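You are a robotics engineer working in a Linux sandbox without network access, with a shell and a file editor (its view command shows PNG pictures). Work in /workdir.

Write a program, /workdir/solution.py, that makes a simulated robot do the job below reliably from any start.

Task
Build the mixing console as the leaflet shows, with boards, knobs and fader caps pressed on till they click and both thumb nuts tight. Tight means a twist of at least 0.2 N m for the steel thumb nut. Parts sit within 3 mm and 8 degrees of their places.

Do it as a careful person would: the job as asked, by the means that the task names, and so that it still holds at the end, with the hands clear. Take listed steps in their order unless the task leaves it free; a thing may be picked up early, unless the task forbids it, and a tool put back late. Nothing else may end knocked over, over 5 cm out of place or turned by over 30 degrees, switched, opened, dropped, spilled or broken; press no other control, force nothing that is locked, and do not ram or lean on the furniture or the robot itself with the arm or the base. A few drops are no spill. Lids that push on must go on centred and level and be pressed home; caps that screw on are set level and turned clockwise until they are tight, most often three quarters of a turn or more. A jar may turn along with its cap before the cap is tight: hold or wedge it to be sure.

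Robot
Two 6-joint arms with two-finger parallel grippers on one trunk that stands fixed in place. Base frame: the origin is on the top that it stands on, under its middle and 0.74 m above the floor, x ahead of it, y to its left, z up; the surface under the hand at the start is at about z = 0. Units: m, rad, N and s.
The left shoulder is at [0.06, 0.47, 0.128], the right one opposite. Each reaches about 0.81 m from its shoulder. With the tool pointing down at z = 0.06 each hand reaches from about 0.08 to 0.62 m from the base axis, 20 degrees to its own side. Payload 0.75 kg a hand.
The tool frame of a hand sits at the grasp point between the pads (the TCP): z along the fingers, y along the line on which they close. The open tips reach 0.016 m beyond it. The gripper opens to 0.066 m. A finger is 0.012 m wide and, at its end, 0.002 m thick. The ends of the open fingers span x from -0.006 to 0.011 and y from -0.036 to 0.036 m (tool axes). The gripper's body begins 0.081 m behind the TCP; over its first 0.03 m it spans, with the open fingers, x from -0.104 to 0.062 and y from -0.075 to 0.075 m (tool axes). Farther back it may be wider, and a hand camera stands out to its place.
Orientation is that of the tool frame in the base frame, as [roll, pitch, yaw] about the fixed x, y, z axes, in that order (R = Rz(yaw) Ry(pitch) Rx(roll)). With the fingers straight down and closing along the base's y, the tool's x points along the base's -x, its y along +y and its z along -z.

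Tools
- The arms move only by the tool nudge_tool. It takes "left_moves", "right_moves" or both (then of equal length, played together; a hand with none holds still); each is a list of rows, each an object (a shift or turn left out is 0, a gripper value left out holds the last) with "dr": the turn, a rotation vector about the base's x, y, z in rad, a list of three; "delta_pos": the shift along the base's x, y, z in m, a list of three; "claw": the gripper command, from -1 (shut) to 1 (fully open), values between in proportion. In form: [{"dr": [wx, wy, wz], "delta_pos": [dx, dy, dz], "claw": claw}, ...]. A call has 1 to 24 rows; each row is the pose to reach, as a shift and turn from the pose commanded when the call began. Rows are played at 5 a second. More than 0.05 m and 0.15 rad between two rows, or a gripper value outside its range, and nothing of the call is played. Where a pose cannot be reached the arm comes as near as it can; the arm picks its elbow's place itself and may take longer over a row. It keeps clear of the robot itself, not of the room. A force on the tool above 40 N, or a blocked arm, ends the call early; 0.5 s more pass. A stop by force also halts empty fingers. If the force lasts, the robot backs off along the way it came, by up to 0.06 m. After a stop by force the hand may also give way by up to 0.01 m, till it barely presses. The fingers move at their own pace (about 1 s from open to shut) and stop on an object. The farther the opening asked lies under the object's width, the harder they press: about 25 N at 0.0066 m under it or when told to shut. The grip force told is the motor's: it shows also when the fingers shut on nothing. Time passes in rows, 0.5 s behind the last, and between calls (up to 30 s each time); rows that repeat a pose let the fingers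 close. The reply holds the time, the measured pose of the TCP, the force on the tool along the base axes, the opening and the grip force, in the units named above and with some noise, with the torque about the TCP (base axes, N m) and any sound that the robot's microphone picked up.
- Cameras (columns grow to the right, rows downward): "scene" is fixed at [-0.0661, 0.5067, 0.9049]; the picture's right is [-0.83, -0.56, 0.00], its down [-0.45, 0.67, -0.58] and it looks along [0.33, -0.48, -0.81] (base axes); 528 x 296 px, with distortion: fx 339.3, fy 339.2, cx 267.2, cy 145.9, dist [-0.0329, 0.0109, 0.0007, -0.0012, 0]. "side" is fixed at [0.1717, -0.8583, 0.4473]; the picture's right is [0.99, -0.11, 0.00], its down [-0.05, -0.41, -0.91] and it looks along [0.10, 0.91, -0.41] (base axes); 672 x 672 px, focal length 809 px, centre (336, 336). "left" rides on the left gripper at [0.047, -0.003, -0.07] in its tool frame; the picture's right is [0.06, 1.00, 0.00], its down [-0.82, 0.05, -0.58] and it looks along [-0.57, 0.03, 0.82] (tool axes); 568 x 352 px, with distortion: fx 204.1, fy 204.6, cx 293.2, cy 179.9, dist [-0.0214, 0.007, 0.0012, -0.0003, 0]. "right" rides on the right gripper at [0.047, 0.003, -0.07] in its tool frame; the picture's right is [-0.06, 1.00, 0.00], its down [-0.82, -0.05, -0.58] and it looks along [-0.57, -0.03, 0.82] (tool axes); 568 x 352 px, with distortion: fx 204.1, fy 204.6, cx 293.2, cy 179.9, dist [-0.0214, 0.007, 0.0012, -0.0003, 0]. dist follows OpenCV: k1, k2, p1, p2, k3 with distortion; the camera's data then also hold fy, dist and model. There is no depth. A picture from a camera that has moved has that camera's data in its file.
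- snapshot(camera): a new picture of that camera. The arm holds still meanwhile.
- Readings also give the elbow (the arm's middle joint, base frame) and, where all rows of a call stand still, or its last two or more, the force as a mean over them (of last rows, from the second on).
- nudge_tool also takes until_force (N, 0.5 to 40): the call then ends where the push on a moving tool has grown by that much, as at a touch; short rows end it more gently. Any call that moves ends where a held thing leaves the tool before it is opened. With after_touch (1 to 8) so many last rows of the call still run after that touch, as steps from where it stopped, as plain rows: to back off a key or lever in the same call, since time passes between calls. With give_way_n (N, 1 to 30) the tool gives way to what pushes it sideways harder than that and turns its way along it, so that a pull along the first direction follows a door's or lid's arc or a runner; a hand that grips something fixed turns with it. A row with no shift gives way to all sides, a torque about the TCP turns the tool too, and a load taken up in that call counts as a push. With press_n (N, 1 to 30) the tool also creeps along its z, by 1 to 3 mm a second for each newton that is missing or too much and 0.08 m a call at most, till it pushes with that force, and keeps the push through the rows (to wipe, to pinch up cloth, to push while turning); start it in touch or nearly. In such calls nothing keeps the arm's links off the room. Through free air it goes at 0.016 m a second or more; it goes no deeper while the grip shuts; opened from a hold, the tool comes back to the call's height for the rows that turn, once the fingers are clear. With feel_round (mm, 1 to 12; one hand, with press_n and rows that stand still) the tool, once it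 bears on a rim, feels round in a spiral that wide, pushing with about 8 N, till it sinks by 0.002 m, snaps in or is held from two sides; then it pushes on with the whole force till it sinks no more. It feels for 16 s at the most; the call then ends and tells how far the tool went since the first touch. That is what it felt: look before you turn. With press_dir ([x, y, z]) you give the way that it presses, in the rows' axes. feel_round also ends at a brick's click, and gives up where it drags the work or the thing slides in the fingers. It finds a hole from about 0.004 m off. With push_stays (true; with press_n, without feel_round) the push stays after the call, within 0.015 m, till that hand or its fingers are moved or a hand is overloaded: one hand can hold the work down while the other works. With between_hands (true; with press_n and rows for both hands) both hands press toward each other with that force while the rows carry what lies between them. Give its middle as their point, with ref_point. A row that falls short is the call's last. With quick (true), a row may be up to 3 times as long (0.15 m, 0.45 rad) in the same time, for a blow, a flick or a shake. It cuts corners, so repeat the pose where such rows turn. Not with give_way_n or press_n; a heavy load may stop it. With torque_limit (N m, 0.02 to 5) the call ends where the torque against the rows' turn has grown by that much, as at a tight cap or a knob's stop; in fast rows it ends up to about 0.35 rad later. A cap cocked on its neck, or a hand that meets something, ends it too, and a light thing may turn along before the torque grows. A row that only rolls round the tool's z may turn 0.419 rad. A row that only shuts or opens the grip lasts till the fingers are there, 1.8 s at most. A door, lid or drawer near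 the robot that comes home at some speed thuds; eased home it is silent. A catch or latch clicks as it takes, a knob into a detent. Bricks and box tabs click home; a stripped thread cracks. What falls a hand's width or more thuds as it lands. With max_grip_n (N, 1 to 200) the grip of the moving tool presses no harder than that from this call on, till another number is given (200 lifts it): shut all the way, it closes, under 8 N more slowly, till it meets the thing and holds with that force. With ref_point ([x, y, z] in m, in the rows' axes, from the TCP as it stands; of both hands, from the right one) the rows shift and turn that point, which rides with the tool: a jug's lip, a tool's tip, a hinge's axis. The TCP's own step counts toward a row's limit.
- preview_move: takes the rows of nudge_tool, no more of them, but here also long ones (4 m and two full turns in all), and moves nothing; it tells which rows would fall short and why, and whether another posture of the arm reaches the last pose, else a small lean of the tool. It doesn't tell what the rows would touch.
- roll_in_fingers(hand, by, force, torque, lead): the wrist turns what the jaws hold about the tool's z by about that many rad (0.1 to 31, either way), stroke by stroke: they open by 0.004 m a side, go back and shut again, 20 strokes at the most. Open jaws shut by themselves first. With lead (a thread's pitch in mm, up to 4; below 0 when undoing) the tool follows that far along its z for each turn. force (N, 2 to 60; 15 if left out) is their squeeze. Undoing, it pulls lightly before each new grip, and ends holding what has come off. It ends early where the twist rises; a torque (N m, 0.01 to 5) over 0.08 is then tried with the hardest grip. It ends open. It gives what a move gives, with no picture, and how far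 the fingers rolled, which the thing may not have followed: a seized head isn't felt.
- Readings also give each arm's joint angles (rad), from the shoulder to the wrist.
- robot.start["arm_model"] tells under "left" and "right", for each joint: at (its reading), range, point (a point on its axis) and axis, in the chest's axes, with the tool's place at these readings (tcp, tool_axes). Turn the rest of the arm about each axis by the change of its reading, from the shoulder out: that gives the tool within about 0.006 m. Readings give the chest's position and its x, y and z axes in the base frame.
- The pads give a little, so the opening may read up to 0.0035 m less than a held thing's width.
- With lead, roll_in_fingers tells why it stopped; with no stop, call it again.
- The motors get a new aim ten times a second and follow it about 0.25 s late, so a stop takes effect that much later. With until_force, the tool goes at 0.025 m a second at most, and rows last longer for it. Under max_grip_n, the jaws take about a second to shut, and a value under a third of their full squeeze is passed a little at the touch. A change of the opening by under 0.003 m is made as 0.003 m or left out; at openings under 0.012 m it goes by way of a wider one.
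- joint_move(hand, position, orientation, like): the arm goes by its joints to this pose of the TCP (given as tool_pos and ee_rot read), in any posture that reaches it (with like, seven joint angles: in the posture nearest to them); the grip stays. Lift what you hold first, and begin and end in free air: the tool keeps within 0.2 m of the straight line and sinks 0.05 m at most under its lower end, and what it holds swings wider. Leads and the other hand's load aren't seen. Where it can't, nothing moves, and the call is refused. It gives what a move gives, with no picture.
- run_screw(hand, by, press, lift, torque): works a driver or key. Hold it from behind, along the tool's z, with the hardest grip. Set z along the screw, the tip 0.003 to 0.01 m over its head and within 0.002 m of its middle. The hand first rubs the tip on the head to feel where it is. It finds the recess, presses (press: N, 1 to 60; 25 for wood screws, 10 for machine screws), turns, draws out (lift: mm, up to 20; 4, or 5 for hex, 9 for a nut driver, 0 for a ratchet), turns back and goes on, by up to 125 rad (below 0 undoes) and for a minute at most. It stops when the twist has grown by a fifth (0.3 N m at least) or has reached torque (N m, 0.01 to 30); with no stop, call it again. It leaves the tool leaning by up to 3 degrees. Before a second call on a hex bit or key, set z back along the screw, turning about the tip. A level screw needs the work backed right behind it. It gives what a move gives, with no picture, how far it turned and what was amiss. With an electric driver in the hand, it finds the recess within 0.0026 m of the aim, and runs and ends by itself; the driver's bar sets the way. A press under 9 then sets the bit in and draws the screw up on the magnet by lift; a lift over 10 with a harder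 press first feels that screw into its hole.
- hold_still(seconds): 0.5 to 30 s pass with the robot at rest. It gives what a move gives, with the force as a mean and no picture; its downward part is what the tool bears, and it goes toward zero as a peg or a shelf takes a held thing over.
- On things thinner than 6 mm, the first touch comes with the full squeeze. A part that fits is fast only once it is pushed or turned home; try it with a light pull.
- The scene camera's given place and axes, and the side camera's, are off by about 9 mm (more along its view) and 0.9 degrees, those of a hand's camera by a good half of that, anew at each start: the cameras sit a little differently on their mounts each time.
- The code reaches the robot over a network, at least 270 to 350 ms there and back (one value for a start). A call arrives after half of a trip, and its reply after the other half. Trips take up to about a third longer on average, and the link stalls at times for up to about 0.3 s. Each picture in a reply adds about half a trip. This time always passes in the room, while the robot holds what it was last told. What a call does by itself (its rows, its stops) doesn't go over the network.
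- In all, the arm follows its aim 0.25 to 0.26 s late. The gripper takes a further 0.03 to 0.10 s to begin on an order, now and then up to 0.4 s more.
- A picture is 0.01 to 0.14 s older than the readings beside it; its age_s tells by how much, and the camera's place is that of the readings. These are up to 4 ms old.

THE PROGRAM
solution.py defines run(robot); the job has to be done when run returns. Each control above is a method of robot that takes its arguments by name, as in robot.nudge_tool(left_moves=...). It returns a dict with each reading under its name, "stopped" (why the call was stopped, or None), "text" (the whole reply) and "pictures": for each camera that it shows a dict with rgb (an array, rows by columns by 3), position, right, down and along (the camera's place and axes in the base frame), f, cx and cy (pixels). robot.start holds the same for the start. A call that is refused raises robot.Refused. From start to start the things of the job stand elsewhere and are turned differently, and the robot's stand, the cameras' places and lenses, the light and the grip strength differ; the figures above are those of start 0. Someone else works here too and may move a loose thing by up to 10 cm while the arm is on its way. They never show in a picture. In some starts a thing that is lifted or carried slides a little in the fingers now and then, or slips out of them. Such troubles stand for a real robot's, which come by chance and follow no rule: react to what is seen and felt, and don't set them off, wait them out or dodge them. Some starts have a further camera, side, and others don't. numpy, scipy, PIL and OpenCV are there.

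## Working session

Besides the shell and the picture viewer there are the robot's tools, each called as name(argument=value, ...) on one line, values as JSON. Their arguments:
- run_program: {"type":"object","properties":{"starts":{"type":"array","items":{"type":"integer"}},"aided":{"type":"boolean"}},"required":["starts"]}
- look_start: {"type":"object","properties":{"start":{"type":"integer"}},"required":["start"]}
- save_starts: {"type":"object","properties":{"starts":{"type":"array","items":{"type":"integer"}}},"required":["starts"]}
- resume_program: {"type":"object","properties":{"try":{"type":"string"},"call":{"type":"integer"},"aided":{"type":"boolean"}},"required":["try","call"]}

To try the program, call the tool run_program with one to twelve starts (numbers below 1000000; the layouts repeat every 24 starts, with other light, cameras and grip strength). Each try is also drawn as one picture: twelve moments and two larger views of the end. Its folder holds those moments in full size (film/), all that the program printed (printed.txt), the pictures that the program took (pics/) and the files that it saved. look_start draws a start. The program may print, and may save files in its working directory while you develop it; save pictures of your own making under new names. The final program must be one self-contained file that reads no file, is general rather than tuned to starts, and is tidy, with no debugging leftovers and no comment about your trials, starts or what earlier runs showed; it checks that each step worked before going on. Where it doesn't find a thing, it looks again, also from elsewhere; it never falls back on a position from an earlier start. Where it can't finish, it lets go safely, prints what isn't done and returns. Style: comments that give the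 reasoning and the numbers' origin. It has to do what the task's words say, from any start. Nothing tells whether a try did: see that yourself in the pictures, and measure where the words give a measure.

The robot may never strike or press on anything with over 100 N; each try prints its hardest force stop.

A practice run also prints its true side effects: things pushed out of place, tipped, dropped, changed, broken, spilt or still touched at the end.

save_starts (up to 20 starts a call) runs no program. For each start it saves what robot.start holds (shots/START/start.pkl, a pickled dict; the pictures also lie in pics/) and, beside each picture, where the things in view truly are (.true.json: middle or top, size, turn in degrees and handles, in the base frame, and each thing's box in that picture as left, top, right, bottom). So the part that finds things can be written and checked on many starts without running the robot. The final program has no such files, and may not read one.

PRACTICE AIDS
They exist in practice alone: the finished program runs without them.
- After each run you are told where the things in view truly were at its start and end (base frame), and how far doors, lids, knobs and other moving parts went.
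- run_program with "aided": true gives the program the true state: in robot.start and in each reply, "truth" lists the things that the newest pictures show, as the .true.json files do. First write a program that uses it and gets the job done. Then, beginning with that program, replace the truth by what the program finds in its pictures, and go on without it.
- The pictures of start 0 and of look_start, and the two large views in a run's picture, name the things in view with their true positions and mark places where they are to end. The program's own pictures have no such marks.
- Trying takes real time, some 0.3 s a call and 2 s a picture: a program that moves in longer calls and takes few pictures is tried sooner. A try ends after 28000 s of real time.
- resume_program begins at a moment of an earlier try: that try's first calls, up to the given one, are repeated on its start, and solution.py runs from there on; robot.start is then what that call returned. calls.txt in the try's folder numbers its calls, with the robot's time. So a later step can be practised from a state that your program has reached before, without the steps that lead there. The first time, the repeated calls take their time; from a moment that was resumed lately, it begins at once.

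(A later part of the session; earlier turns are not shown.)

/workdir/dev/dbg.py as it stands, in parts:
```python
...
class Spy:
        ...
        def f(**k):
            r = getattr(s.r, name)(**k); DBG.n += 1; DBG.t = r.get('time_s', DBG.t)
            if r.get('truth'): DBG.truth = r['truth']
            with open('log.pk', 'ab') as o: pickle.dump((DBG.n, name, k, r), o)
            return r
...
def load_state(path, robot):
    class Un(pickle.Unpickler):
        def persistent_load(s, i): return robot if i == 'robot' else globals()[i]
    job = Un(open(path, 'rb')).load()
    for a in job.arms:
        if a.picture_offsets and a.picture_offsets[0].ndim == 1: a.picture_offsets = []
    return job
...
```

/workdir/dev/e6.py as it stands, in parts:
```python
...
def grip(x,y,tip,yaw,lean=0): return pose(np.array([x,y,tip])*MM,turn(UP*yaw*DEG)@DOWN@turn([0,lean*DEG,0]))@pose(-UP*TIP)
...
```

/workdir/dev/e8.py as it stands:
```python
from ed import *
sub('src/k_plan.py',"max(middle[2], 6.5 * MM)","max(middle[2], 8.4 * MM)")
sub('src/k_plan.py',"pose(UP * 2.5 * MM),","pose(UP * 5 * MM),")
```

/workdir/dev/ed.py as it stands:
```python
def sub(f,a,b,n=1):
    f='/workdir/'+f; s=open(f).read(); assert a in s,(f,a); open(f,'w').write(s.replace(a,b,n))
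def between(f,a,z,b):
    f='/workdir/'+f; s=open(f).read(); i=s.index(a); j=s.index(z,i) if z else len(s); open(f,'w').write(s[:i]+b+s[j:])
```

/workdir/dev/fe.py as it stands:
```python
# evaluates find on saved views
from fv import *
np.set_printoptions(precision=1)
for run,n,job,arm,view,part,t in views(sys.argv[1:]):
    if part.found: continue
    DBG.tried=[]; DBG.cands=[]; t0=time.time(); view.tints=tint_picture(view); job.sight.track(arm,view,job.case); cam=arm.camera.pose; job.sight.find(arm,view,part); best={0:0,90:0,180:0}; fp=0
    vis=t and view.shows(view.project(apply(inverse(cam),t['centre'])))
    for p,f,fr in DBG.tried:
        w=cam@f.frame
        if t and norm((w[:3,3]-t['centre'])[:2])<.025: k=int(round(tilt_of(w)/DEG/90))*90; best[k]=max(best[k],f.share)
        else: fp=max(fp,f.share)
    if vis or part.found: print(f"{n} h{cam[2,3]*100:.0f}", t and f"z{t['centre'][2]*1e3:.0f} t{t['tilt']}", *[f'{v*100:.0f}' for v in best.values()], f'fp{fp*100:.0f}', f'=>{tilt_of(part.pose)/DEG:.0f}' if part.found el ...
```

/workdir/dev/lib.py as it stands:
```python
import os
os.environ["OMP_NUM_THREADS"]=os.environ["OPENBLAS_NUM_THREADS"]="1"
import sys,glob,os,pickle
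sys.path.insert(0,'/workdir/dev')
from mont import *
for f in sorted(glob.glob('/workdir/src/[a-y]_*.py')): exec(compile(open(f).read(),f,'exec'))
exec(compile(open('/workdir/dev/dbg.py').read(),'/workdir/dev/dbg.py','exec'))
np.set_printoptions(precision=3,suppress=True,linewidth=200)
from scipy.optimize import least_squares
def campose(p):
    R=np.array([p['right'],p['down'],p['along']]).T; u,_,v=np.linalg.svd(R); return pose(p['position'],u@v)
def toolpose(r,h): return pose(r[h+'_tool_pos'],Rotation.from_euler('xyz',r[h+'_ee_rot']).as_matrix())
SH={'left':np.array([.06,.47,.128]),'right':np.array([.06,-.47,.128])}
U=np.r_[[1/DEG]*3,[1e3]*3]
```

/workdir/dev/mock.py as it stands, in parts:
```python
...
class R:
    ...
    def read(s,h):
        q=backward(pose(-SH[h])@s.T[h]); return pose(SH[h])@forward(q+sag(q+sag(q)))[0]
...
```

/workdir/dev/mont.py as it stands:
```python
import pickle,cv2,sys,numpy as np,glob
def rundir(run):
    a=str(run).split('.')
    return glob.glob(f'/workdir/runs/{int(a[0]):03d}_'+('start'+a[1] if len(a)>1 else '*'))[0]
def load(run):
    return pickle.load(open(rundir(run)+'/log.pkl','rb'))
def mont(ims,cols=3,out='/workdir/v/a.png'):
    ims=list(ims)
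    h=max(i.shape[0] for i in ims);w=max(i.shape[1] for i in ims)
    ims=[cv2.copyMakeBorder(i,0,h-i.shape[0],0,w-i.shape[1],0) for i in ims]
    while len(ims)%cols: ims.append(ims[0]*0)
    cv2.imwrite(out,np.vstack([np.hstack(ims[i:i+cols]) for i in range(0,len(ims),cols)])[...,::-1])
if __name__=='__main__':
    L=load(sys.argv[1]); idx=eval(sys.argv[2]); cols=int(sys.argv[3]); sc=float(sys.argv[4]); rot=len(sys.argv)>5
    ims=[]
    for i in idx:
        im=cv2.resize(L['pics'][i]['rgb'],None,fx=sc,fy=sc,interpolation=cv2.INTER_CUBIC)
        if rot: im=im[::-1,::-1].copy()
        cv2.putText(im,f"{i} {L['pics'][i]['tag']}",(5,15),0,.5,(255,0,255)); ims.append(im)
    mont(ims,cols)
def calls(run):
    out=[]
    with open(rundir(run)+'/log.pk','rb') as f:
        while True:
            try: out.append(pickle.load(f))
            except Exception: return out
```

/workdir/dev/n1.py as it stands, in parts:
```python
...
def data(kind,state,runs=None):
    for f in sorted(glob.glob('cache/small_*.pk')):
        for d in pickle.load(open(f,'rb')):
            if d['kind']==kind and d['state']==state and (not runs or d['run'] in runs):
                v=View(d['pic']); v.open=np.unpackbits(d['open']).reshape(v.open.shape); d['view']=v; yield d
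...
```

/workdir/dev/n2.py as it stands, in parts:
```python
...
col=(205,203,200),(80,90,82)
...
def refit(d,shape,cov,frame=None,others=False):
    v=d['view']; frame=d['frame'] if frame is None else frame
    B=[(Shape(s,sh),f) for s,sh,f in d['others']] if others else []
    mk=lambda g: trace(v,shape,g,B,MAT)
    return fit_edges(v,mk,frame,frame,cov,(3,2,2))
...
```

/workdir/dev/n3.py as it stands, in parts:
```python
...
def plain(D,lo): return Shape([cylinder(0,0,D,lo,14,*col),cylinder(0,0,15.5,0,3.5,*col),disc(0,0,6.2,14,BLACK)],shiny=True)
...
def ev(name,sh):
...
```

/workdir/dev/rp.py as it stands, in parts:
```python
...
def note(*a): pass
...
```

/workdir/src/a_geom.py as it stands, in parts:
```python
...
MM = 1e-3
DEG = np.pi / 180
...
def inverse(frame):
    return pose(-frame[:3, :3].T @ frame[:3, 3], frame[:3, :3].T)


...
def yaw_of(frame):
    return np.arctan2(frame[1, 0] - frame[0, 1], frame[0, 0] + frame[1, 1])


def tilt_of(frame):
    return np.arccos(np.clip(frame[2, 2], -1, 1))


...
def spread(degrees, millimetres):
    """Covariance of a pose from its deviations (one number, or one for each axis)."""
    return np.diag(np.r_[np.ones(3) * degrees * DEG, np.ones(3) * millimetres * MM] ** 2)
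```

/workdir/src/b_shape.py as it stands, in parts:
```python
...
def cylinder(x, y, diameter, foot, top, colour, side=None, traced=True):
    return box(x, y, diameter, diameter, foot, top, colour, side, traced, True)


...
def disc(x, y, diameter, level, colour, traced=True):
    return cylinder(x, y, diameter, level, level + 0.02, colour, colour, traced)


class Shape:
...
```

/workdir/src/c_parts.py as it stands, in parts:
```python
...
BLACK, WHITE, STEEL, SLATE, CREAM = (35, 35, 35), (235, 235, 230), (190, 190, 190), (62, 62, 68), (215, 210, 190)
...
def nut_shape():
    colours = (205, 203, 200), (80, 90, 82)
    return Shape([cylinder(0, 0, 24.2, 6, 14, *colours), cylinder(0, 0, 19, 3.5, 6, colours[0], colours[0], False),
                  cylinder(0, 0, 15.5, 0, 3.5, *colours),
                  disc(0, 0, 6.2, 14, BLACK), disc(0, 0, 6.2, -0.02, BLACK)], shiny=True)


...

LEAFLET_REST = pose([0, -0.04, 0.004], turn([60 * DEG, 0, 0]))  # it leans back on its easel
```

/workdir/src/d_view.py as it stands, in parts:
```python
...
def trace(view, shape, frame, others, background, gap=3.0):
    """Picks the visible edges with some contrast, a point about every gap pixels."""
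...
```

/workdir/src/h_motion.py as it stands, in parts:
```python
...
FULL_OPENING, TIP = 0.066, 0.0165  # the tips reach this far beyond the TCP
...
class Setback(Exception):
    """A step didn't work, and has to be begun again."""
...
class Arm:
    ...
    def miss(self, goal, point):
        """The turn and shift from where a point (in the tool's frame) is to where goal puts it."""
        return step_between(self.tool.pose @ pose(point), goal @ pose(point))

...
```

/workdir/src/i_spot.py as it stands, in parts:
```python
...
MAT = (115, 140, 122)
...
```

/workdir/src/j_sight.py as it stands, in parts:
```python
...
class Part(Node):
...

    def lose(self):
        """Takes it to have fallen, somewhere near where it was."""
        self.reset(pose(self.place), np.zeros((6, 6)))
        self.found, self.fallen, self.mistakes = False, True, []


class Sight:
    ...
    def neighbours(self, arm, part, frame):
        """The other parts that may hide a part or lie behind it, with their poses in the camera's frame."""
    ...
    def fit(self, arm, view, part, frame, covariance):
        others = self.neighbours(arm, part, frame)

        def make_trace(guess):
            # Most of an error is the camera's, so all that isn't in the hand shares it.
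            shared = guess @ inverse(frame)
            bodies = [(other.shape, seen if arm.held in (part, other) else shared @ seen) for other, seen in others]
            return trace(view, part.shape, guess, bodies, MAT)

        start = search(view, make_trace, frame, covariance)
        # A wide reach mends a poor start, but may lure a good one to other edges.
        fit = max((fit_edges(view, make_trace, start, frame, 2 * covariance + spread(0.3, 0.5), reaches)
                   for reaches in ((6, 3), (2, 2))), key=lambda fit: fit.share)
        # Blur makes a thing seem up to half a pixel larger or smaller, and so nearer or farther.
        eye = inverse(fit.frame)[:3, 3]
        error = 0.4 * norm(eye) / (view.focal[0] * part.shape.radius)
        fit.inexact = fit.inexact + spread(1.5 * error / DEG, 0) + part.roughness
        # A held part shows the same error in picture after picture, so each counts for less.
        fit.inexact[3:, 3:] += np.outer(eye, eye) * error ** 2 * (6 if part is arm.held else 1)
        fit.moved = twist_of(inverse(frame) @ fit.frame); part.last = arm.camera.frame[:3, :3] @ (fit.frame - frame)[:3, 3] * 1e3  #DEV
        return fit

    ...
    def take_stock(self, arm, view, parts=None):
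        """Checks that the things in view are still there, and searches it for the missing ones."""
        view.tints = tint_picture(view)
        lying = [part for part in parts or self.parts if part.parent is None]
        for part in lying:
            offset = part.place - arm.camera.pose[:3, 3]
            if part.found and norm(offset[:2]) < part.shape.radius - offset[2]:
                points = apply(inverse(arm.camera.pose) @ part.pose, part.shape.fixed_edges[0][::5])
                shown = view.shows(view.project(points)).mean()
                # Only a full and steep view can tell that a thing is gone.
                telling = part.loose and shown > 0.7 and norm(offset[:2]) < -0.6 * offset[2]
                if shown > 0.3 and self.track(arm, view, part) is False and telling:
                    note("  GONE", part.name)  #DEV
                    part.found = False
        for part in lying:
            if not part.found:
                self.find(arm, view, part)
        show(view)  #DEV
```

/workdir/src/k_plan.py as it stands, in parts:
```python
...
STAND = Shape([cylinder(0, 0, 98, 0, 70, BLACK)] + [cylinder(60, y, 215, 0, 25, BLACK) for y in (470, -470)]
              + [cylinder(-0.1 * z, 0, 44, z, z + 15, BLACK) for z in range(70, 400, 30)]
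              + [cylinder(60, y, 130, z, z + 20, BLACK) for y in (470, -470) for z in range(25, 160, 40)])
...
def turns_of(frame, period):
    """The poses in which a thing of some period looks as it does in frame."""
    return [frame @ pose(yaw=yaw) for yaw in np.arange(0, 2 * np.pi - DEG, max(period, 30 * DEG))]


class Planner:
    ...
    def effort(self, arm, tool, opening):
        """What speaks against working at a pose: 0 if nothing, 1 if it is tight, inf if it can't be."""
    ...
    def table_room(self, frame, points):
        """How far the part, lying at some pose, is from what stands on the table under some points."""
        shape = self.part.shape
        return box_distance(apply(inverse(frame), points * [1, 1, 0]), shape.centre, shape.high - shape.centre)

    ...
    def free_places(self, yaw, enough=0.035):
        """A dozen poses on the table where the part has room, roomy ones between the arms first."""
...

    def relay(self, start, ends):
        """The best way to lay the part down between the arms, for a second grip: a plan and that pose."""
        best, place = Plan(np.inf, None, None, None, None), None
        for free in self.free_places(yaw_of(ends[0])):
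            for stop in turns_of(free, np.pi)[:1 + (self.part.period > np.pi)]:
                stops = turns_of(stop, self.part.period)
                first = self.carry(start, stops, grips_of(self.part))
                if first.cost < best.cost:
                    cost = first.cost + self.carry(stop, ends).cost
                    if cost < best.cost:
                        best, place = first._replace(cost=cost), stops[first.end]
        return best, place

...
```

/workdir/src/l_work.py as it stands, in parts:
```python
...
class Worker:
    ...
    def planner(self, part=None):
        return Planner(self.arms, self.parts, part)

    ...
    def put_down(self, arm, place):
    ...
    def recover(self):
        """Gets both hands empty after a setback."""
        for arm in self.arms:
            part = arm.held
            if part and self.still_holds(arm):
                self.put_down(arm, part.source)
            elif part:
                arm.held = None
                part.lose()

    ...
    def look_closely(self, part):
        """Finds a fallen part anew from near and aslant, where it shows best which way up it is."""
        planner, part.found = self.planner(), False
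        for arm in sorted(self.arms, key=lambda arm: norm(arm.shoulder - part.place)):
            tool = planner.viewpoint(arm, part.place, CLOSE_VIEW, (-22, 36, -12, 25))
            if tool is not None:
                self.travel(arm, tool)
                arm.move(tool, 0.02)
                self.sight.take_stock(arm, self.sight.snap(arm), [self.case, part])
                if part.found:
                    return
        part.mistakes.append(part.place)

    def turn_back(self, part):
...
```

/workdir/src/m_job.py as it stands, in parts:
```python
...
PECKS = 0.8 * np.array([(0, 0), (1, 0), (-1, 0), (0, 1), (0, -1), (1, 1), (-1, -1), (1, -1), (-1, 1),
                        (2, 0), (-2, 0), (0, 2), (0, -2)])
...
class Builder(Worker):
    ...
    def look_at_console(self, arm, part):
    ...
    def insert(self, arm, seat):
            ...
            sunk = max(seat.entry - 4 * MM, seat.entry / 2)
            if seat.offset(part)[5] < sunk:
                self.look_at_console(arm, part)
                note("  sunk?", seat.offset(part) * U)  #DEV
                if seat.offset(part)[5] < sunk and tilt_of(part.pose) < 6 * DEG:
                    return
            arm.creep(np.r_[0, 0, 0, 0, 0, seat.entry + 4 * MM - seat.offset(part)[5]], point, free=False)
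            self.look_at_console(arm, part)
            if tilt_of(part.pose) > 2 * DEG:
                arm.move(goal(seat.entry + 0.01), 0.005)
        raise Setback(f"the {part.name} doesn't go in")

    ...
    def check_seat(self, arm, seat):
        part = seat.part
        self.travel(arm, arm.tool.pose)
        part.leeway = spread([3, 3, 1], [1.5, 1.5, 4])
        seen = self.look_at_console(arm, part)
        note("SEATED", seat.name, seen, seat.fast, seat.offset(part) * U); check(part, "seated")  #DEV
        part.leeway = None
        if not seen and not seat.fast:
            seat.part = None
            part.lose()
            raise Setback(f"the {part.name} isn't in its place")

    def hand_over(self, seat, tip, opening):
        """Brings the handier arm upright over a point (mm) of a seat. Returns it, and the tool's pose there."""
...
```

```bash
cd /workdir/dev; for d in ../runs/*/sv; do echo -n "$d $(ls $d | wc -l); "; done; echo; cp -r ../src ../old/src_ctx9
cat > n4.py <<'E'
from n3 import *
ev('cur',nut_shape())
E
python3 fe.py 33.77 34.77 35.87 > /tmp/fe_old.txt 2>&1 &
sleep 5
python3 - <<'E'
from ed import *
between('src/c_parts.py','def nut_shape','def leaflet_shape','''def nut_shape():
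    """A head with a knurl round it, over a chamfer and a collar."""
    colours = (205, 203, 200), (80, 90, 82)
    return Shape([cylinder(0, 0, 24.5, 6.3, 14, *colours), cylinder(0, 0, 25.7, 5.7, 12.2, *colours),
                  cylinder(0, 0, 19, 3.5, 6, colours[0], colours[0], False), cylinder(0, 0, 15.5, 0, 3.5, *colours),
                  disc(0, 0, 6.3, 14, BLACK), disc(0, 0, 6.3, -0.02, BLACK)], shiny=True)


''')
E
python3 n4.py; python3 fe.py 33.77 34.77 35.87 > /tmp/fe_new.txt 2>&1; wait; cat /tmp/fe_old.txt; echo; echo; cat /tmp/fe_new.txt
```

```text
../runs/032_start78/sv 13; ../runs/033_start77/sv 59; ../runs/034_start77/sv 28; ../runs/035_start87/sv 18; 
cur: seated 63 tilt 0.7±1.9 z 1.2±1.2 sh 0.85 | lying 30 tilt -1.2±2.1 z -1.3±1.4 sh 0.85 | held 68 tilt 0.2±1.7 z 0.6±0.6 sh 0.90 | held0 32 tilt 0.6±1.4 z 0.6±0.7 sh 0.92 | 
269 h27 z7 t0 100 76 95 fp100 =>0 | 272 h13 z7 t0 95 57 56 fp88 =>0 | 290 h27 z7 t180 89 100 100 fp100 =>90 | 293 h15 z7 t180 53 64 84 fp86 =>0 | 310 h27 z7 t180 100 72 100 fp91 =>0 | 313 h13 z7 t180 53 57 84 fp82 =>180 | 338 h14 z13 t90 50 87 47 fp0 =>90 | 361 h14 z13 t90 53 84 61 fp21 =>90 | 364 h27 z13 t90 57 95 55 fp23 =>90 | 367 h14 z13 t90 50 77 61 fp4 =>90 | 379 h27 z13 t90 65 93 51 fp62 =>90 | 382 h14 z13 t90 50 70 51 fp23 - | 408 h14 z7 t0 93 56 36 fp4 =>0 | 430 h27 z7 t0 89 67 69 fp100 =>180 | 433 h13 z7 t0 95 46 51 fp0 =>0 | 451 h27 z7 t180 90 65 95 fp100 =>90 | 454 h13 z7 t180 53 63 84 fp0 =>180 | 457 h27 z7 t180 100 84 100 fp100 =>180 | 460 h13 z7 t180 57 59 83 fp0 =>180 | 463 h27 z7 t180 95 93 100 fp100 =>180 | 466 h13 z7 t180 56 60 81 fp0 =>180 | 469 h27 z7 t180 100 100 100 fp100 =>180 | 472 h13 z7 t180 48 60 83 fp0 =>180 | 495 h14 z13 t90 48 83 51 fp0 =>90 | 519 h14 z13 t90 61 86 57 fp0 =>90 | 541 h14 z7 t0 95 53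 56 fp10 =>0 | 563 h27 z7 t0 0 0 0 fp100 =>180 | 565 h27 z7 t0 0 0 0 fp92 =>90 | 567 h27 z7 t0 92 70 78 fp0 =>0 | 571 h13 z7 t0 94 55 56 fp0 =>0 | 590 h27 z37 t180 74 81 81 fp96 =>0 | 592 h27 z37 t180 0 0 0 fp100 =>0 | 594 h27 z37 t180 43 100 47 fp100 =>90 | 596 h27 z37 t180 53 70 75 fp91 =>0 | 598 h27 z37 t180 87 82 88 fp100 =>90 | 600 h27 z37 t180 0 0 0 fp100 =>0 | 602 h27 z37 t180 0 0 0 fp88 =>90 | 604 h27 z37 t180 0 0 0 fp88 =>0 | 606 h27 z37 t180 0 0 0 fp0 - | 608 h27 z37 t180 0 0 0 fp0 - | 613 h27 z37 t180 0 0 0 fp69 - | 623 h27 z37 t180 0 0 0 fp27 - | 626 h29 z37 t180 60 71 83 fp100 =>0 | 628 h29 z37 t180 0 0 0 fp100 =>0 | 630 h29 z37 t180 88 93 79 fp93 =>90 | 636 h29 z37 t180 0 0 0 fp32 - | 638 h29 z37 t180 0 0 0 fp96 =>0 | 590 h27 z7 t180 100 93 100 fp26 =>0 | 593 h13 z7 t180 48 56 78 fp7 =>180 | 617 h14 z13 t90 66 69 55 fp0 - | 642 h14 z7 t0 95 55 56 fp0 =>0 | 666 h27 z7 t0 100 74 100 fp56 =>0 | 670 h13 z7 t0 90 51 51 fp0 =>0 | 693 h27 z43 t90 70 93 80 fp73 =>90 | 696 h17 z43 t90 58 87 48 fp57 =>90 | 709 h27 z37 t0 54 64 46 fp88 =>90 | 712 h17 z37 t0 92 45 49 fp48 =>0 | 731 h27 z37 t0 0 0 0 fp75 =>90 | 734 h17 z37 t0 94 50 43 fp39 =>0 | 757 h27 z37 t0 0 0 0 fp65 - | 761 h27 z37 t0 49 66 49 fp67 - | 765 h17 z37 t0 93 60 49 fp47 =>0 | 785 h28 z37 t0 96 56 67 fp74 =>0 | 789 h16 z37 t0 94 55 52 fp53 =>0 | 201 h27 z56 t12 0 0 0 fp46 - | 203 h27 z56 t12 0 0 0 fp23 - | 205 h27 z56 t12 29 0 0 fp33 - | 209 h27 z56 t12 0 0 0 fp31 - | 216 h27 z56 t12 99 0 0 fp17 =>12 | 303 h27 z23 t6 100 0 0 fp20 =>6 | 399 h27 z7 t180 87 85 100 fp0 =>180 | 402 h14 z7 t180 58 71 88 fp0 =>180 | 428 h14 z13 t90 60 78 56 fp0 =>90 | 455 h14 z7 t0 90 54 51 fp0 =>0 | 

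269 h27 z7 t0 97 91 95 fp100 =>0 | 272 h13 z7 t0 87 63 51 fp91 =>90 | 290 h27 z7 t180 83 86 100 fp95 =>180 | 293 h15 z7 t180 50 69 47 fp85 =>180 | 310 h27 z7 t180 100 100 100 fp100 =>0 | 313 h13 z7 t180 55 56 65 fp91 =>180 | 338 h14 z13 t90 58 87 51 fp0 =>90 | 361 h14 z13 t90 59 86 52 fp23 =>90 | 364 h27 z13 t90 44 87 56 fp34 =>90 | 367 h14 z13 t90 56 87 48 fp19 =>90 | 379 h27 z13 t90 57 84 58 fp72 =>90 | 382 h14 z13 t90 58 82 48 fp20 =>90 | 408 h14 z7 t0 84 63 36 fp4 =>0 | 430 h27 z7 t0 95 69 79 fp0 =>0 | 433 h13 z7 t0 91 45 44 fp0 =>0 | 451 h27 z7 t180 92 82 94 fp92 =>180 | 454 h13 z7 t180 54 53 70 fp0 - | 457 h27 z7 t180 100 74 100 fp100 =>90 | 460 h13 z7 t180 51 66 67 fp0 - | 463 h27 z7 t180 100 100 100 fp95 =>0 | 466 h13 z7 t180 64 64 65 fp0 - | 469 h27 z7 t180 100 100 100 fp100 =>180 | 472 h13 z7 t180 60 59 66 fp0 - | 495 h14 z13 t90 48 81 47 fp0 =>90 | 519 h14 z13 t90 55 87 62 fp0 =>90 | 541 h14 z7 t0 85 67 47 fp0 =>0 | 563 h27 z7 t0 0 0 0 fp95 =>180 | 565 h27 z7 t0 0 0 0 fp100 =>180 | 567 h27 z7 t0 91 72 88 fp0 =>0 | 571 h13 z7 t0 88 65 40 fp11 =>0 | 590 h27 z37 t180 71 93 75 fp94 =>180 | 592 h27 z37 t180 0 0 0 fp100 =>0 | 594 h27 z37 t180 35 95 46 fp100 =>180 | 596 h27 z37 t180 76 84 76 fp89 =>90 | 598 h27 z37 t180 93 86 81 fp100 =>180 | 600 h27 z37 t180 0 0 0 fp90 =>0 | 602 h27 z37 t180 0 0 0 fp90 =>90 | 604 h27 z37 t180 0 0 0 fp92 =>90 | 606 h27 z37 t180 0 0 0 fp16 - | 608 h27 z37 t180 0 0 0 fp0 - | 613 h27 z37 t180 0 0 0 fp61 - | 623 h27 z37 t180 0 0 0 fp24 - | 626 h29 z37 t180 68 88 77 fp100 =>0 | 628 h29 z37 t180 0 0 0 fp100 =>0 | 630 h29 z37 t180 83 83 77 fp100 =>90 | 636 h29 z37 t180 0 0 0 fp25 - | 638 h29 z37 t180 0 0 0 fp89 =>90 | 590 h27 z7 t180 94 100 96 fp90 =>90 | 593 h13 z7 t180 56 61 65 fp88 =>0 | 617 h14 z13 t90 63 75 48 fp0 =>90 | 642 h14 z7 t0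 86 57 53 fp0 =>0 | 666 h27 z7 t0 100 74 100 fp58 =>0 | 670 h13 z7 t0 82 44 42 fp0 =>0 | 693 h27 z43 t90 76 86 80 fp70 =>90 | 696 h17 z43 t90 64 97 54 fp57 =>90 | 709 h27 z37 t0 57 71 53 fp83 =>90 | 712 h17 z37 t0 82 53 48 fp55 =>0 | 731 h27 z37 t0 0 0 0 fp64 - | 734 h17 z37 t0 91 51 45 fp44 =>0 | 757 h27 z37 t0 0 0 0 fp100 =>90 | 759 h27 z37 t0 0 0 0 fp95 =>0 | 761 h27 z37 t0 53 73 52 fp66 =>90 | 765 h17 z37 t0 84 62 54 fp61 =>0 | 785 h28 z37 t0 55 57 74 fp100 =>0 | 789 h16 z37 t0 85 57 52 fp60 =>0 | 201 h27 z56 t12 0 0 0 fp46 - | 203 h27 z56 t12 0 0 0 fp23 - | 205 h27 z56 t12 29 0 0 fp33 - | 209 h27 z56 t12 0 0 0 fp31 - | 216 h27 z56 t12 99 0 0 fp17 =>12 | 303 h27 z23 t6 100 0 0 fp20 =>6 | 399 h27 z7 t180 93 88 100 fp100 =>180 | 402 h14 z7 t180 51 72 73 fp0 =>180 | 428 h14 z13 t90 52 76 55 fp0 =>90 | 455 h14 z7 t0 83 60 54 fp0 =>0 | 
```

```bash
cd /workdir; cat > /tmp/pk.py <<'E'
import re,glob,sys,numpy as np
np.set_printoptions(precision=1,suppress=True,linewidth=200)
for kind in ('nut','knob','cap','meter','board'):
    F=[];S=[];N=[]
    for d in sorted(glob.glob('runs/024_*')+glob.glob('runs/030_*')+glob.glob('runs/036_*')):
        if kind=='nut' and '036' in d: continue
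        L=open(d+'/notes.txt').read().split('\n'); n=0; last=None; zs=[]
        for l in L:
            if f'PECK {kind}' in l:
                g=[np.array(x.split(),float) for x in re.findall(r'\[([-0-9. ]+)\]',l)]
                if last is not None: F.append(last[2][5]); zs.append(last[2][5])
                last=g; n+=1
            if ('SEATED' in l or 'SETB' in l) and last is not None:
                S.append(np.r_[last[1],last[3]]); N.append(n)
                if n>=4: print('  ',kind,d[5:],l.split()[0],n,'aim',last[1],'end',last[3],'z %.1f'%np.mean(zs))
                last=None; n=0; zs=[]
    S=np.array(S)
    print(kind,'n',np.bincount(N),'fail z',np.percentile(F,[5,25,50,75,95]),'success aim',S[:,:2].mean(0),S[:,:2].std(0),'end',S[:,2:].mean(0),S[:,2:].std(0))
E
python3 /tmp/pk.py
```

```text
   nut 024_start64 [419 6 aim [0.8 0.6] end [0.7 0.2] z 11.5
nut n [ 0 31  7  0  0  0  1] fail z [10.9 11.6 11.8 12.  12.2] success aim [ 0.3 -0. ] [0.6 0.3] end [ 0.5 -0. ] [0.5 0.4]
   knob 030_start78 [713 13 aim [-0.1 -1.8] end [ 0.2 -1.2] z 11.3
   knob 036_start91 [727 5 aim [ 0.1 -1.1] end [-0.5 -0.7] z 11.4
   knob 036_start92 [573 4 aim [0.1 0.6] end [0.1 0.5] z 11.0
   knob 036_start96 [571 8 aim [ 0.2 -1. ] end [ 0.7 -0.7] z 11.5
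knob n [ 0 98 23  0  1  1  0  0  1  0  0  0  0  1] fail z [ 9.4 10.4 11.1 11.4 11.9] success aim [ 0.2 -0. ] [0.4 0.3] end [ 0. -0.] [0.3 0.3]
   cap 030_start76 [826 5 aim [ 0.1 -1.2] end [ 0.2 -1. ] z 8.4
cap n [  0 110  10   3   0   1] fail z [6.3 6.9 8.2 8.5 8.8] success aim [ 0.1 -0.1] [0.4 0.4] end [-0.1 -0. ] [0.4 0.4]
   meter 024_start62 [117 7 aim [-0.7 -0.6] end [-1.2 -0.3] z 4.5
   meter 030_start85 [99 5 aim [ 0.4 -1. ] end [-0.3 -0.8] z 5.2
meter n [ 0 27  0  3  0  1  0  1] fail z [4.2 4.5 5.3 5.5 5.9] success aim [-0.1 -0.1] [0.5 0.6] end [-0.3  0. ] [0.4 0.5]
   board 036_start100 [318 5 aim [-0.1 -0.9] end [-0.3 -0.6] z 6.0
board n [  0 117  10   0   0   1] fail z [5.1 5.1 5.3 6.  6.4] success aim [ 0.1 -0. ] [0.4 0.4] end [ 0. -0.] [0.3 0.4]
```

```bash
cd /workdir/dev; cp ../old/src_ctx9/c_parts.py ../src/c_parts.py; cat > n4.py <<'E'
from n3 import *
def tp(D,h): return Shape([cylinder(0,0,D,5,13.9,*col,False),disc(0,0,D,13.98,col[0]),disc(0,0,h,14,BLACK)],shiny=True)
S['seated']=[d for d in data('nut','seated') if not(d['run']=='36.100' and d['n']>540)][::2]
for D in (24.2,24.4): ev(f'top{D}',tp(D,6.3))
ev('24.5,4',plain(24.5,4))
for name,sh in (('top',tp(24.3,6.3)),('plain',plain(24.5,4)),('new',nut_shape())):
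  for s in ('seated','lying','held'):
    F=[refit(d,sh,2*d['cov']+spread(.3,.5),others=True) for d in S[s]]
    print(name,s,np.percentile([f.share for f in F],[0,5,25,50]),min(f.count for f in F))
E
python3 n4.py; cd ..; for r in 36.88 36.90 36.96 36.97; do n=$(./nt $r 0 9999 SETB | head -1 | cut -d' ' -f1); W=130 ./nt $r $((n-4)) $((n+4)) 'look|found|SETB'; done
```

```text
top24.2: seated 126 tilt -0.9±1.7 z 0.4±1.3 sh 0.87 | lying 30 tilt -0.8±1.3 z 1.8±0.8 sh 0.95 | held 68 tilt 0.3±1.2 z 1.1±0.7 sh 0.94 | held0 32 tilt 0.1±1.0 z 0.5±0.6 sh 0.95 | 
top24.4: seated 126 tilt -0.9±1.8 z -0.2±1.4 sh 0.87 | lying 30 tilt -0.7±1.3 z 1.1±0.8 sh 0.95 | held 68 tilt 0.6±1.3 z 0.8±0.8 sh 0.94 | held0 32 tilt 0.3±1.0 z 0.1±0.6 sh 0.95 | 
24.5,4: seated 126 tilt 0.9±1.0 z 0.6±1.0 sh 0.83 | lying 30 tilt -1.0±2.7 z 0.3±1.0 sh 0.88 | held 68 tilt 0.4±1.6 z 0.6±0.8 sh 0.90 | held0 32 tilt 1.4±2.0 z 0.4±0.9 sh 0.91 | 
top seated [0.73 0.82 0.88 0.91] 42
top lying [0.   0.75 0.89 0.94] 47
top held [0.52 0.78 0.91 0.95] 38
plain seated [0.65 0.79 0.83 0.87] 59
plain lying [0.   0.74 0.82 0.87] 57
plain held [0.59 0.78 0.87 0.91] 50
new seated [0.56 0.63 0.7  0.73] 60
new lying [0.   0.71 0.76 0.82] 55
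new held [0.55 0.7  0.79 0.85] 52
169 look blue board 0.96/209 0.2; blue cap 1.00/32 0.4;
172 look blue board 0.00/291 0.0;
172 SETBACK the blue board isn't under the hand
175 CHECK found blue board est [172.4 -240.4 16.] true-est [7.6 -0.6 0.] yaw -97.17 -97.0 tilt 0.0 0
175 look yellow cap 1.00/25 0.1; blue cap 1.00/14 0.2; nut 0.84/32 0.2; blue board 0.96/206 0.5;
122 look green board 0.98/229 0.5; red cap 1.00/22 0.6; green cap 1.00/14 0.4;
125 look green board 0.00/260 0.2;
125 SETBACK the green board isn't under the hand
128 CHECK found green board est [275.7 -326.2 16.] true-est [3.3 -2.8 -0.] yaw -71.7 -72.0 tilt 0.0 0
128 look case 0.81/401 0.2; blue board 0.94/98 0.5; red cap 1.00/10 0.2; yellow cap 1.00/29 0.3; blue cap 0.97/28 0.1; nut 0.76/32
151 look green board 0.98/228 0.5; blue board 0.80/122 0.1; red cap 1.00/19 0.4; nut 0.82/31 0.2;
154 look green board 0.06/297 2.0;
154 SETBACK the green board isn't under the hand
157 CHECK found green board est [318.5 -278.8 16.] true-est [1.5 3.8 -0.] yaw -90.56 -90.0 tilt 0.0 0
157 look case 0.88/656 1.1; blue board 0.90/109 0.4; red cap 1.00/21 0.2; yellow cap 1.00/13 0.1; blue cap 1.00/21 0.3; nut 0.66/2
98 look case 0.90/802 0.5; leaflet 1.00/83 0.2; yellow board 1.00/240 0.3; green board 0.96/256 0.2; blue board 0.94/243 0.2; gree
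101 look yellow board 0.06/388 2.3;
101 SETBACK the yellow board isn't under the hand
104 look case 0.87/917 0.4; leaflet 1.00/71 0.2; green board 0.96/222 0.4; blue board 0.94/140 0.2; red cap 1.00/18 0.1; yellow ca
```

```bash
cd /workdir/dev; python3 - <<'E'
from ed import *
sub('src/c_parts.py','''LEAFLET_REST = pose''','''# The knurl's edges seem to move with what lies behind them, which would tilt a fit by some
# degrees. So an upright nut is tracked by its top alone.
NUT_TOP = Shape([cylinder(0, 0, 24.4, 5, 13.9, STEEL, traced=False), disc(0, 0, 24.4, 13.98, WHITE),
                 disc(0, 0, 6.3, 14, BLACK)], shiny=True)
LEAFLET_REST = pose''')
sub('src/c_parts.py','''on its easel
''','''on its easel

''')
sub('src/j_sight.py','''        others = self.neighbours(arm, part, frame)

''','''        others = self.neighbours(arm, part, frame)
        shape = NUT_TOP if part.kind == "nut" and part.found and part.upright else part.shape

''')
sub('src/j_sight.py','trace(view, part.shape, guess, bodies, MAT)','trace(view, shape, guess, bodies, MAT)')
sub('src/j_sight.py','''    def lose(self):''','''    def miss(self):
        """It isn't where it was thought to be."""
        self.found, self.mistakes = False, self.mistakes + [self.place] * self.fallen

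    def lose(self):''')
sub('src/l_work.py','''            part.found = False
            raise Setback(f"the {part.name} isn't under''','''            part.miss()
            raise Setback(f"the {part.name} isn't under''')
sub('src/l_work.py','''        part.mistakes.append(part.place)
''','''        part.miss()
''')
sub('src/l_work.py','''                self.put_down(arm, part.source)
            elif''','''                self.put_down(arm, self.planner(part).refuge(arm))
            elif''')
sub('src/k_plan.py','''    def relay(self''','''    def refuge(self, arm):
        """Where to lay down the held part: where it lay, unless that has become hard to get at."""
        part = self.part

        def cost(place):
            taken = self.table_room(place, self.points[len(STAND.skin):]) < -3 * MM
            return self.effort(arm, place @ inverse(part.frame), arm.opening) + 1.5 * (place is not part.source) + 9 * taken

        return min([part.source] + [frame @ part.rest for free in self.free_places(yaw_of(part.pose))
                                    for frame in turns_of(free, min(part.period, np.pi))], key=cost)

    def relay(self''')
sub('src/m_job.py','''            if tilt_of(part.pose) > 2 * DEG:
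''','''            if tilt_of(part.frame @ part.grip.frame) > 20 * DEG:  # the pads have little hold left
                raise Setback(f"the {part.name} has pivoted in the fingers")
            if tilt_of(part.pose) > 2 * DEG:
''')
sub('src/m_job.py','''        seen = self.look_at_console(arm, part)
        note("SEATED"''','''        seen = self.look_at_console(arm, part)
        if not seen and not seat.fast:  # a leaning hand may hide it
            seen = self.look_at_console(self.hand_over(seat, (0, 0, 30), FULL_OPENING)[0], part)
        note("SEATED"''')
E
cd ..; tail -8 src/c_parts.py; head -5 src/d_view.py; grep -n "source" src/*.py
```

```text
# The knurl's edges seem to move with what lies behind them, which would tilt a fit by some
# degrees. So an upright nut is tracked by its top alone.
NUT_TOP = Shape([cylinder(0, 0, 24.4, 5, 13.9, STEEL, traced=False), disc(0, 0, 24.4, 13.98, WHITE),
                 disc(0, 0, 6.3, 14, BLACK)], shiny=True)
LEAFLET_REST = pose([0, -0.04, 0.004], turn([60 * DEG, 0, 0]))  # it leans back on its easel


# ---------------------------------------------------------------------------
# Fitting a shape's edges to a picture.
# ---------------------------------------------------------------------------

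src/j_sight.py:30:        self.grip, self.source, self.failures = None, None, collections.Counter()
src/k_plan.py:190:            return self.effort(arm, place @ inverse(part.frame), arm.opening) + 1.5 * (place is not part.source) + 9 * taken
src/k_plan.py:192:        return min([part.source] + [frame @ part.rest for free in self.free_places(yaw_of(part.pose))
src/l_work.py:141:            part.source = part.pose
src/l_work.py:150:            part.source = pose(shift) @ part.source
src/l_work.py:221:        plan, stop = self.go_over(part, [part.source])
src/l_work.py:222:        part.source = part.source if stop is None else stop
src/l_work.py:224:        self.put_down(plan.arm, part.source)
```

```bash
cd /workdir; cat > dev/xf.py <<'E'
# biased pecks till the first setback; the first look at the seated nut fails
PECKS[:] += (-2.0, 0)
_rec, _n = job.recover, [0]
def recover():
    _n[0] += 1
    if _n[0] == 2: PECKS[:] -= (-2.0, 0)
    _rec()
type(job).recover = lambda self: recover()
_cs = type(job).check_seat; _lac = type(job).look_at_console; _f = [1]
def check_seat(self, arm, seat):
    def lac(self, arm, part):
        r = _lac(self, arm, part)
        if _f: _f.pop(); return None
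        return r
    type(job).look_at_console = lac
    try: _cs(self, arm, seat)
    finally: type(job).look_at_console = _lac
type(job).check_seat = check_seat
E
./mk '{"state":"/workdir/runs/036_start100/st/489.pk","stop_at":"red board'"'"'s knob","limit":3,"fix":"exec(open(\"/workdir/dev/xf.py\").read())"}'; cat cfg.json
```

```text
{"state":"/workdir/runs/036_start100/st/489.pk","stop_at":"red board's knob","limit":3,"fix":"exec(open(\"/workdir/dev/xf.py\").read())"}
```

resume_program(try="036_start100", call=489, aided=true)

```text
start 100: the program ran to its end; ended at 1194 s after 165 calls; force stops 0; side effects: none; picture: runs/037_start100/film.png
truly, at the start (base frame, m): console case middle [0.295, 0.036, 0.024], turned -93.0 degrees; needle meter middle [0.435, -0.332, 0.011], turned -75.0 degrees; faceplate middle [0.267, 0.367, 0.014], turned -93.0 degrees; red channel board middle [0.256, -0.206, 0.016], turned -83.0 degrees; yellow channel board middle [0.243, -0.141, 0.016], turned -88.0 degrees; green channel board middle [0.253, -0.282, 0.016], turned -90.0 degrees; blue channel board middle [0.147, -0.364, 0.016], turned -91.0 degrees; steel thumb nut middle [0.43, -0.047, 0.007], turned -98.0 degrees; steel thumb nut middle [0.435, -0.159, 0.007], turned -72.0 degrees; red fader cap middle [0.419, -0.116, 0.007], turned -95.0 degrees; console knob middle [0.445, 0.205, 0.009], turned -57.0 degrees; yellow fader cap middle [0.376, -0.263, 0.007], turned -123.0 degrees; console knob middle [0.535, 0.333, 0.009], turned -84.0 degrees; green fader cap middle [0.349, -0.135, 0.007], turned -82.0 degrees; console knob middle [0.458, 0.306, 0.009], turned -91.0 degrees; blue fader cap middle [0.355, -0.227, 0.007], turned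 -84.0 degrees
truly, at the end (base frame, m): console case middle [0.295, 0.036, 0.024], turned -93.0 degrees; needle meter middle [0.353, 0.033, 0.017], turned -93.0 degrees; faceplate middle [0.296, 0.036, 0.042], turned -93.0 degrees; red channel board middle [0.28, 0.096, 0.028], turned -93.0 degrees; yellow channel board middle [0.278, 0.057, 0.028], turned -93.0 degrees; green channel board middle [0.276, 0.017, 0.028], turned -93.0 degrees; blue channel board middle [0.274, -0.023, 0.028], turned -93.0 degrees; steel thumb nut middle [0.232, -0.061, 0.037], turned -100.0 degrees; steel thumb nut middle [0.358, 0.132, 0.037], turned -8.0 degrees; red fader cap middle [0.419, -0.116, 0.007], turned -95.0 degrees; console knob middle [0.445, 0.205, 0.009], turned -57.0 degrees; yellow fader cap middle [0.376, -0.263, 0.007], turned -123.0 degrees; console knob middle [0.535, 0.333, 0.009], turned -84.0 degrees; green fader cap middle [0.349, -0.135, 0.007], turned -82.0 degrees; console knob middle [0.458, 0.306, 0.009], turned -91.0 degrees; blue fader cap middle [0.355, -0.227, 0.007], turned -84.0 degrees
```

```bash
cd /workdir; W=170 ./nt 37.100 0 9999 'PECK nut|held nut|inhand nut|seated nut|PLAN nut|SEAT|SETB|HARD' | sed -E 's/CHECK //; s/yaw [-0-9.]+ [-0-9.]+ //' | head -50; cat runs/037_start100/printed.txt
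```

```text
489 SEAT rear thumb nut
489 PLAN nut 0.21 right open 38.2 grip 0.16 margin 0.47 0.61 [160. -60.]
501 inhand nut [-0.3 -0.3 0.3 -0.5 -0.2 0.2] [0.2 0.2 0.] 24.2
501 held nut est [433.1 -162.8 34.8] true-est [0.9 2.8 0.2] tilt 0.49 0
509 PLAN nut 0.01 left open 38.2 grip 0.0 margin 0.45 0.48 None
525 inhand nut [-0.5 0.3 -0. -0.1 -0.2 -2.5] [0.3 -0.1 -0.2] 24.2
525 held nut est [159.7 -55.5 32.6] true-est [0.3 1.5 0.4] tilt 0.88 1
528 inhand nut [-0.4 3. -0. -0.6 -0.1 0.] [0.5 0.1 2.6] 24.2
528 held nut est [356.1 132.9 74.7] true-est [-1.1 2.1 -0.7] tilt 2.7 3
530 inhand nut [-0.3 3.2 -0. -0.7 -0.1 0.1] [-0. -0.1 0.2] 24.2
530 held nut est [359.5 130.1 66.7] true-est [-0.5 1.9 0.3] tilt 0.38 1
536 PECK nut [-2. 0.] [-1.9 -0.7] [1.3 0. -0.2 -2.7 -1.3 11.8] [-3. -0.3]
538 inhand nut [-0.3 4.1 -0. -0.9 -0.1 0.1] [-0.1 0. 0.4] 24.2
538 held nut est [358.8 128.5 55.8] true-est [-0.8 2.5 0.2] tilt 2.24 4
545 PECK nut [-1.2 0.] [-1.6 -0.6] [0.9 -1.2 0.1 -0.7 -0.3 5.8] [-0.8 -0.1]
546 inhand nut [-0.2 6.2 -0. -1. -0.1 -0.4] [-0.2 0. 1.] 24.2
546 held nut est [358.8 130.1 49.4] true-est [-0.8 1.9 -0.4] tilt 3.73 8
558 SEATED rear thumb nut True False [-0. 0. -0. 0.2 0.2 -0.1]
558 seated nut est [358.4 130.7 42.8] true-est [-0.4 2.3 0.2] tilt 0.05 0
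629 HARD [27.4 22.9 18.2 16.4 12.3 3.3 11.6 28.5 31.2 34.1 33.1]
648 HARD [24.1 25.3 16.9 17.1 8. 4.7 10.3 22.7 25.6 27.6 28.5]
654 SEATED rear thumb nut True True [-0. -0.2 0. 0.3 0.3 -6.]
654 seated nut est [358.5 130.7 36.9] true-est [-0.5 1.3 0.1] tilt 0.2 0
654 SEAT red board's knob
```

```bash
cd /workdir/dev; cat > t.py <<'E'
from lib import *
job=load_state('/workdir/runs/036_start91/st/501.pk',None)
arm=[a for a in job.arms if a.held][0]; p=arm.held; t=time.time(); r=job.planner(p).refuge(arm); print(r is p.source,time.time()-t)
p.source=job.case.pose; r=job.planner(p).refuge(arm); print(r[:3,3])
E
python3 t.py; cd ..; ./mk '{"limit":6}'
```

```text
True 0.3936796188354492
[0.16 0.02 0.  ]
```

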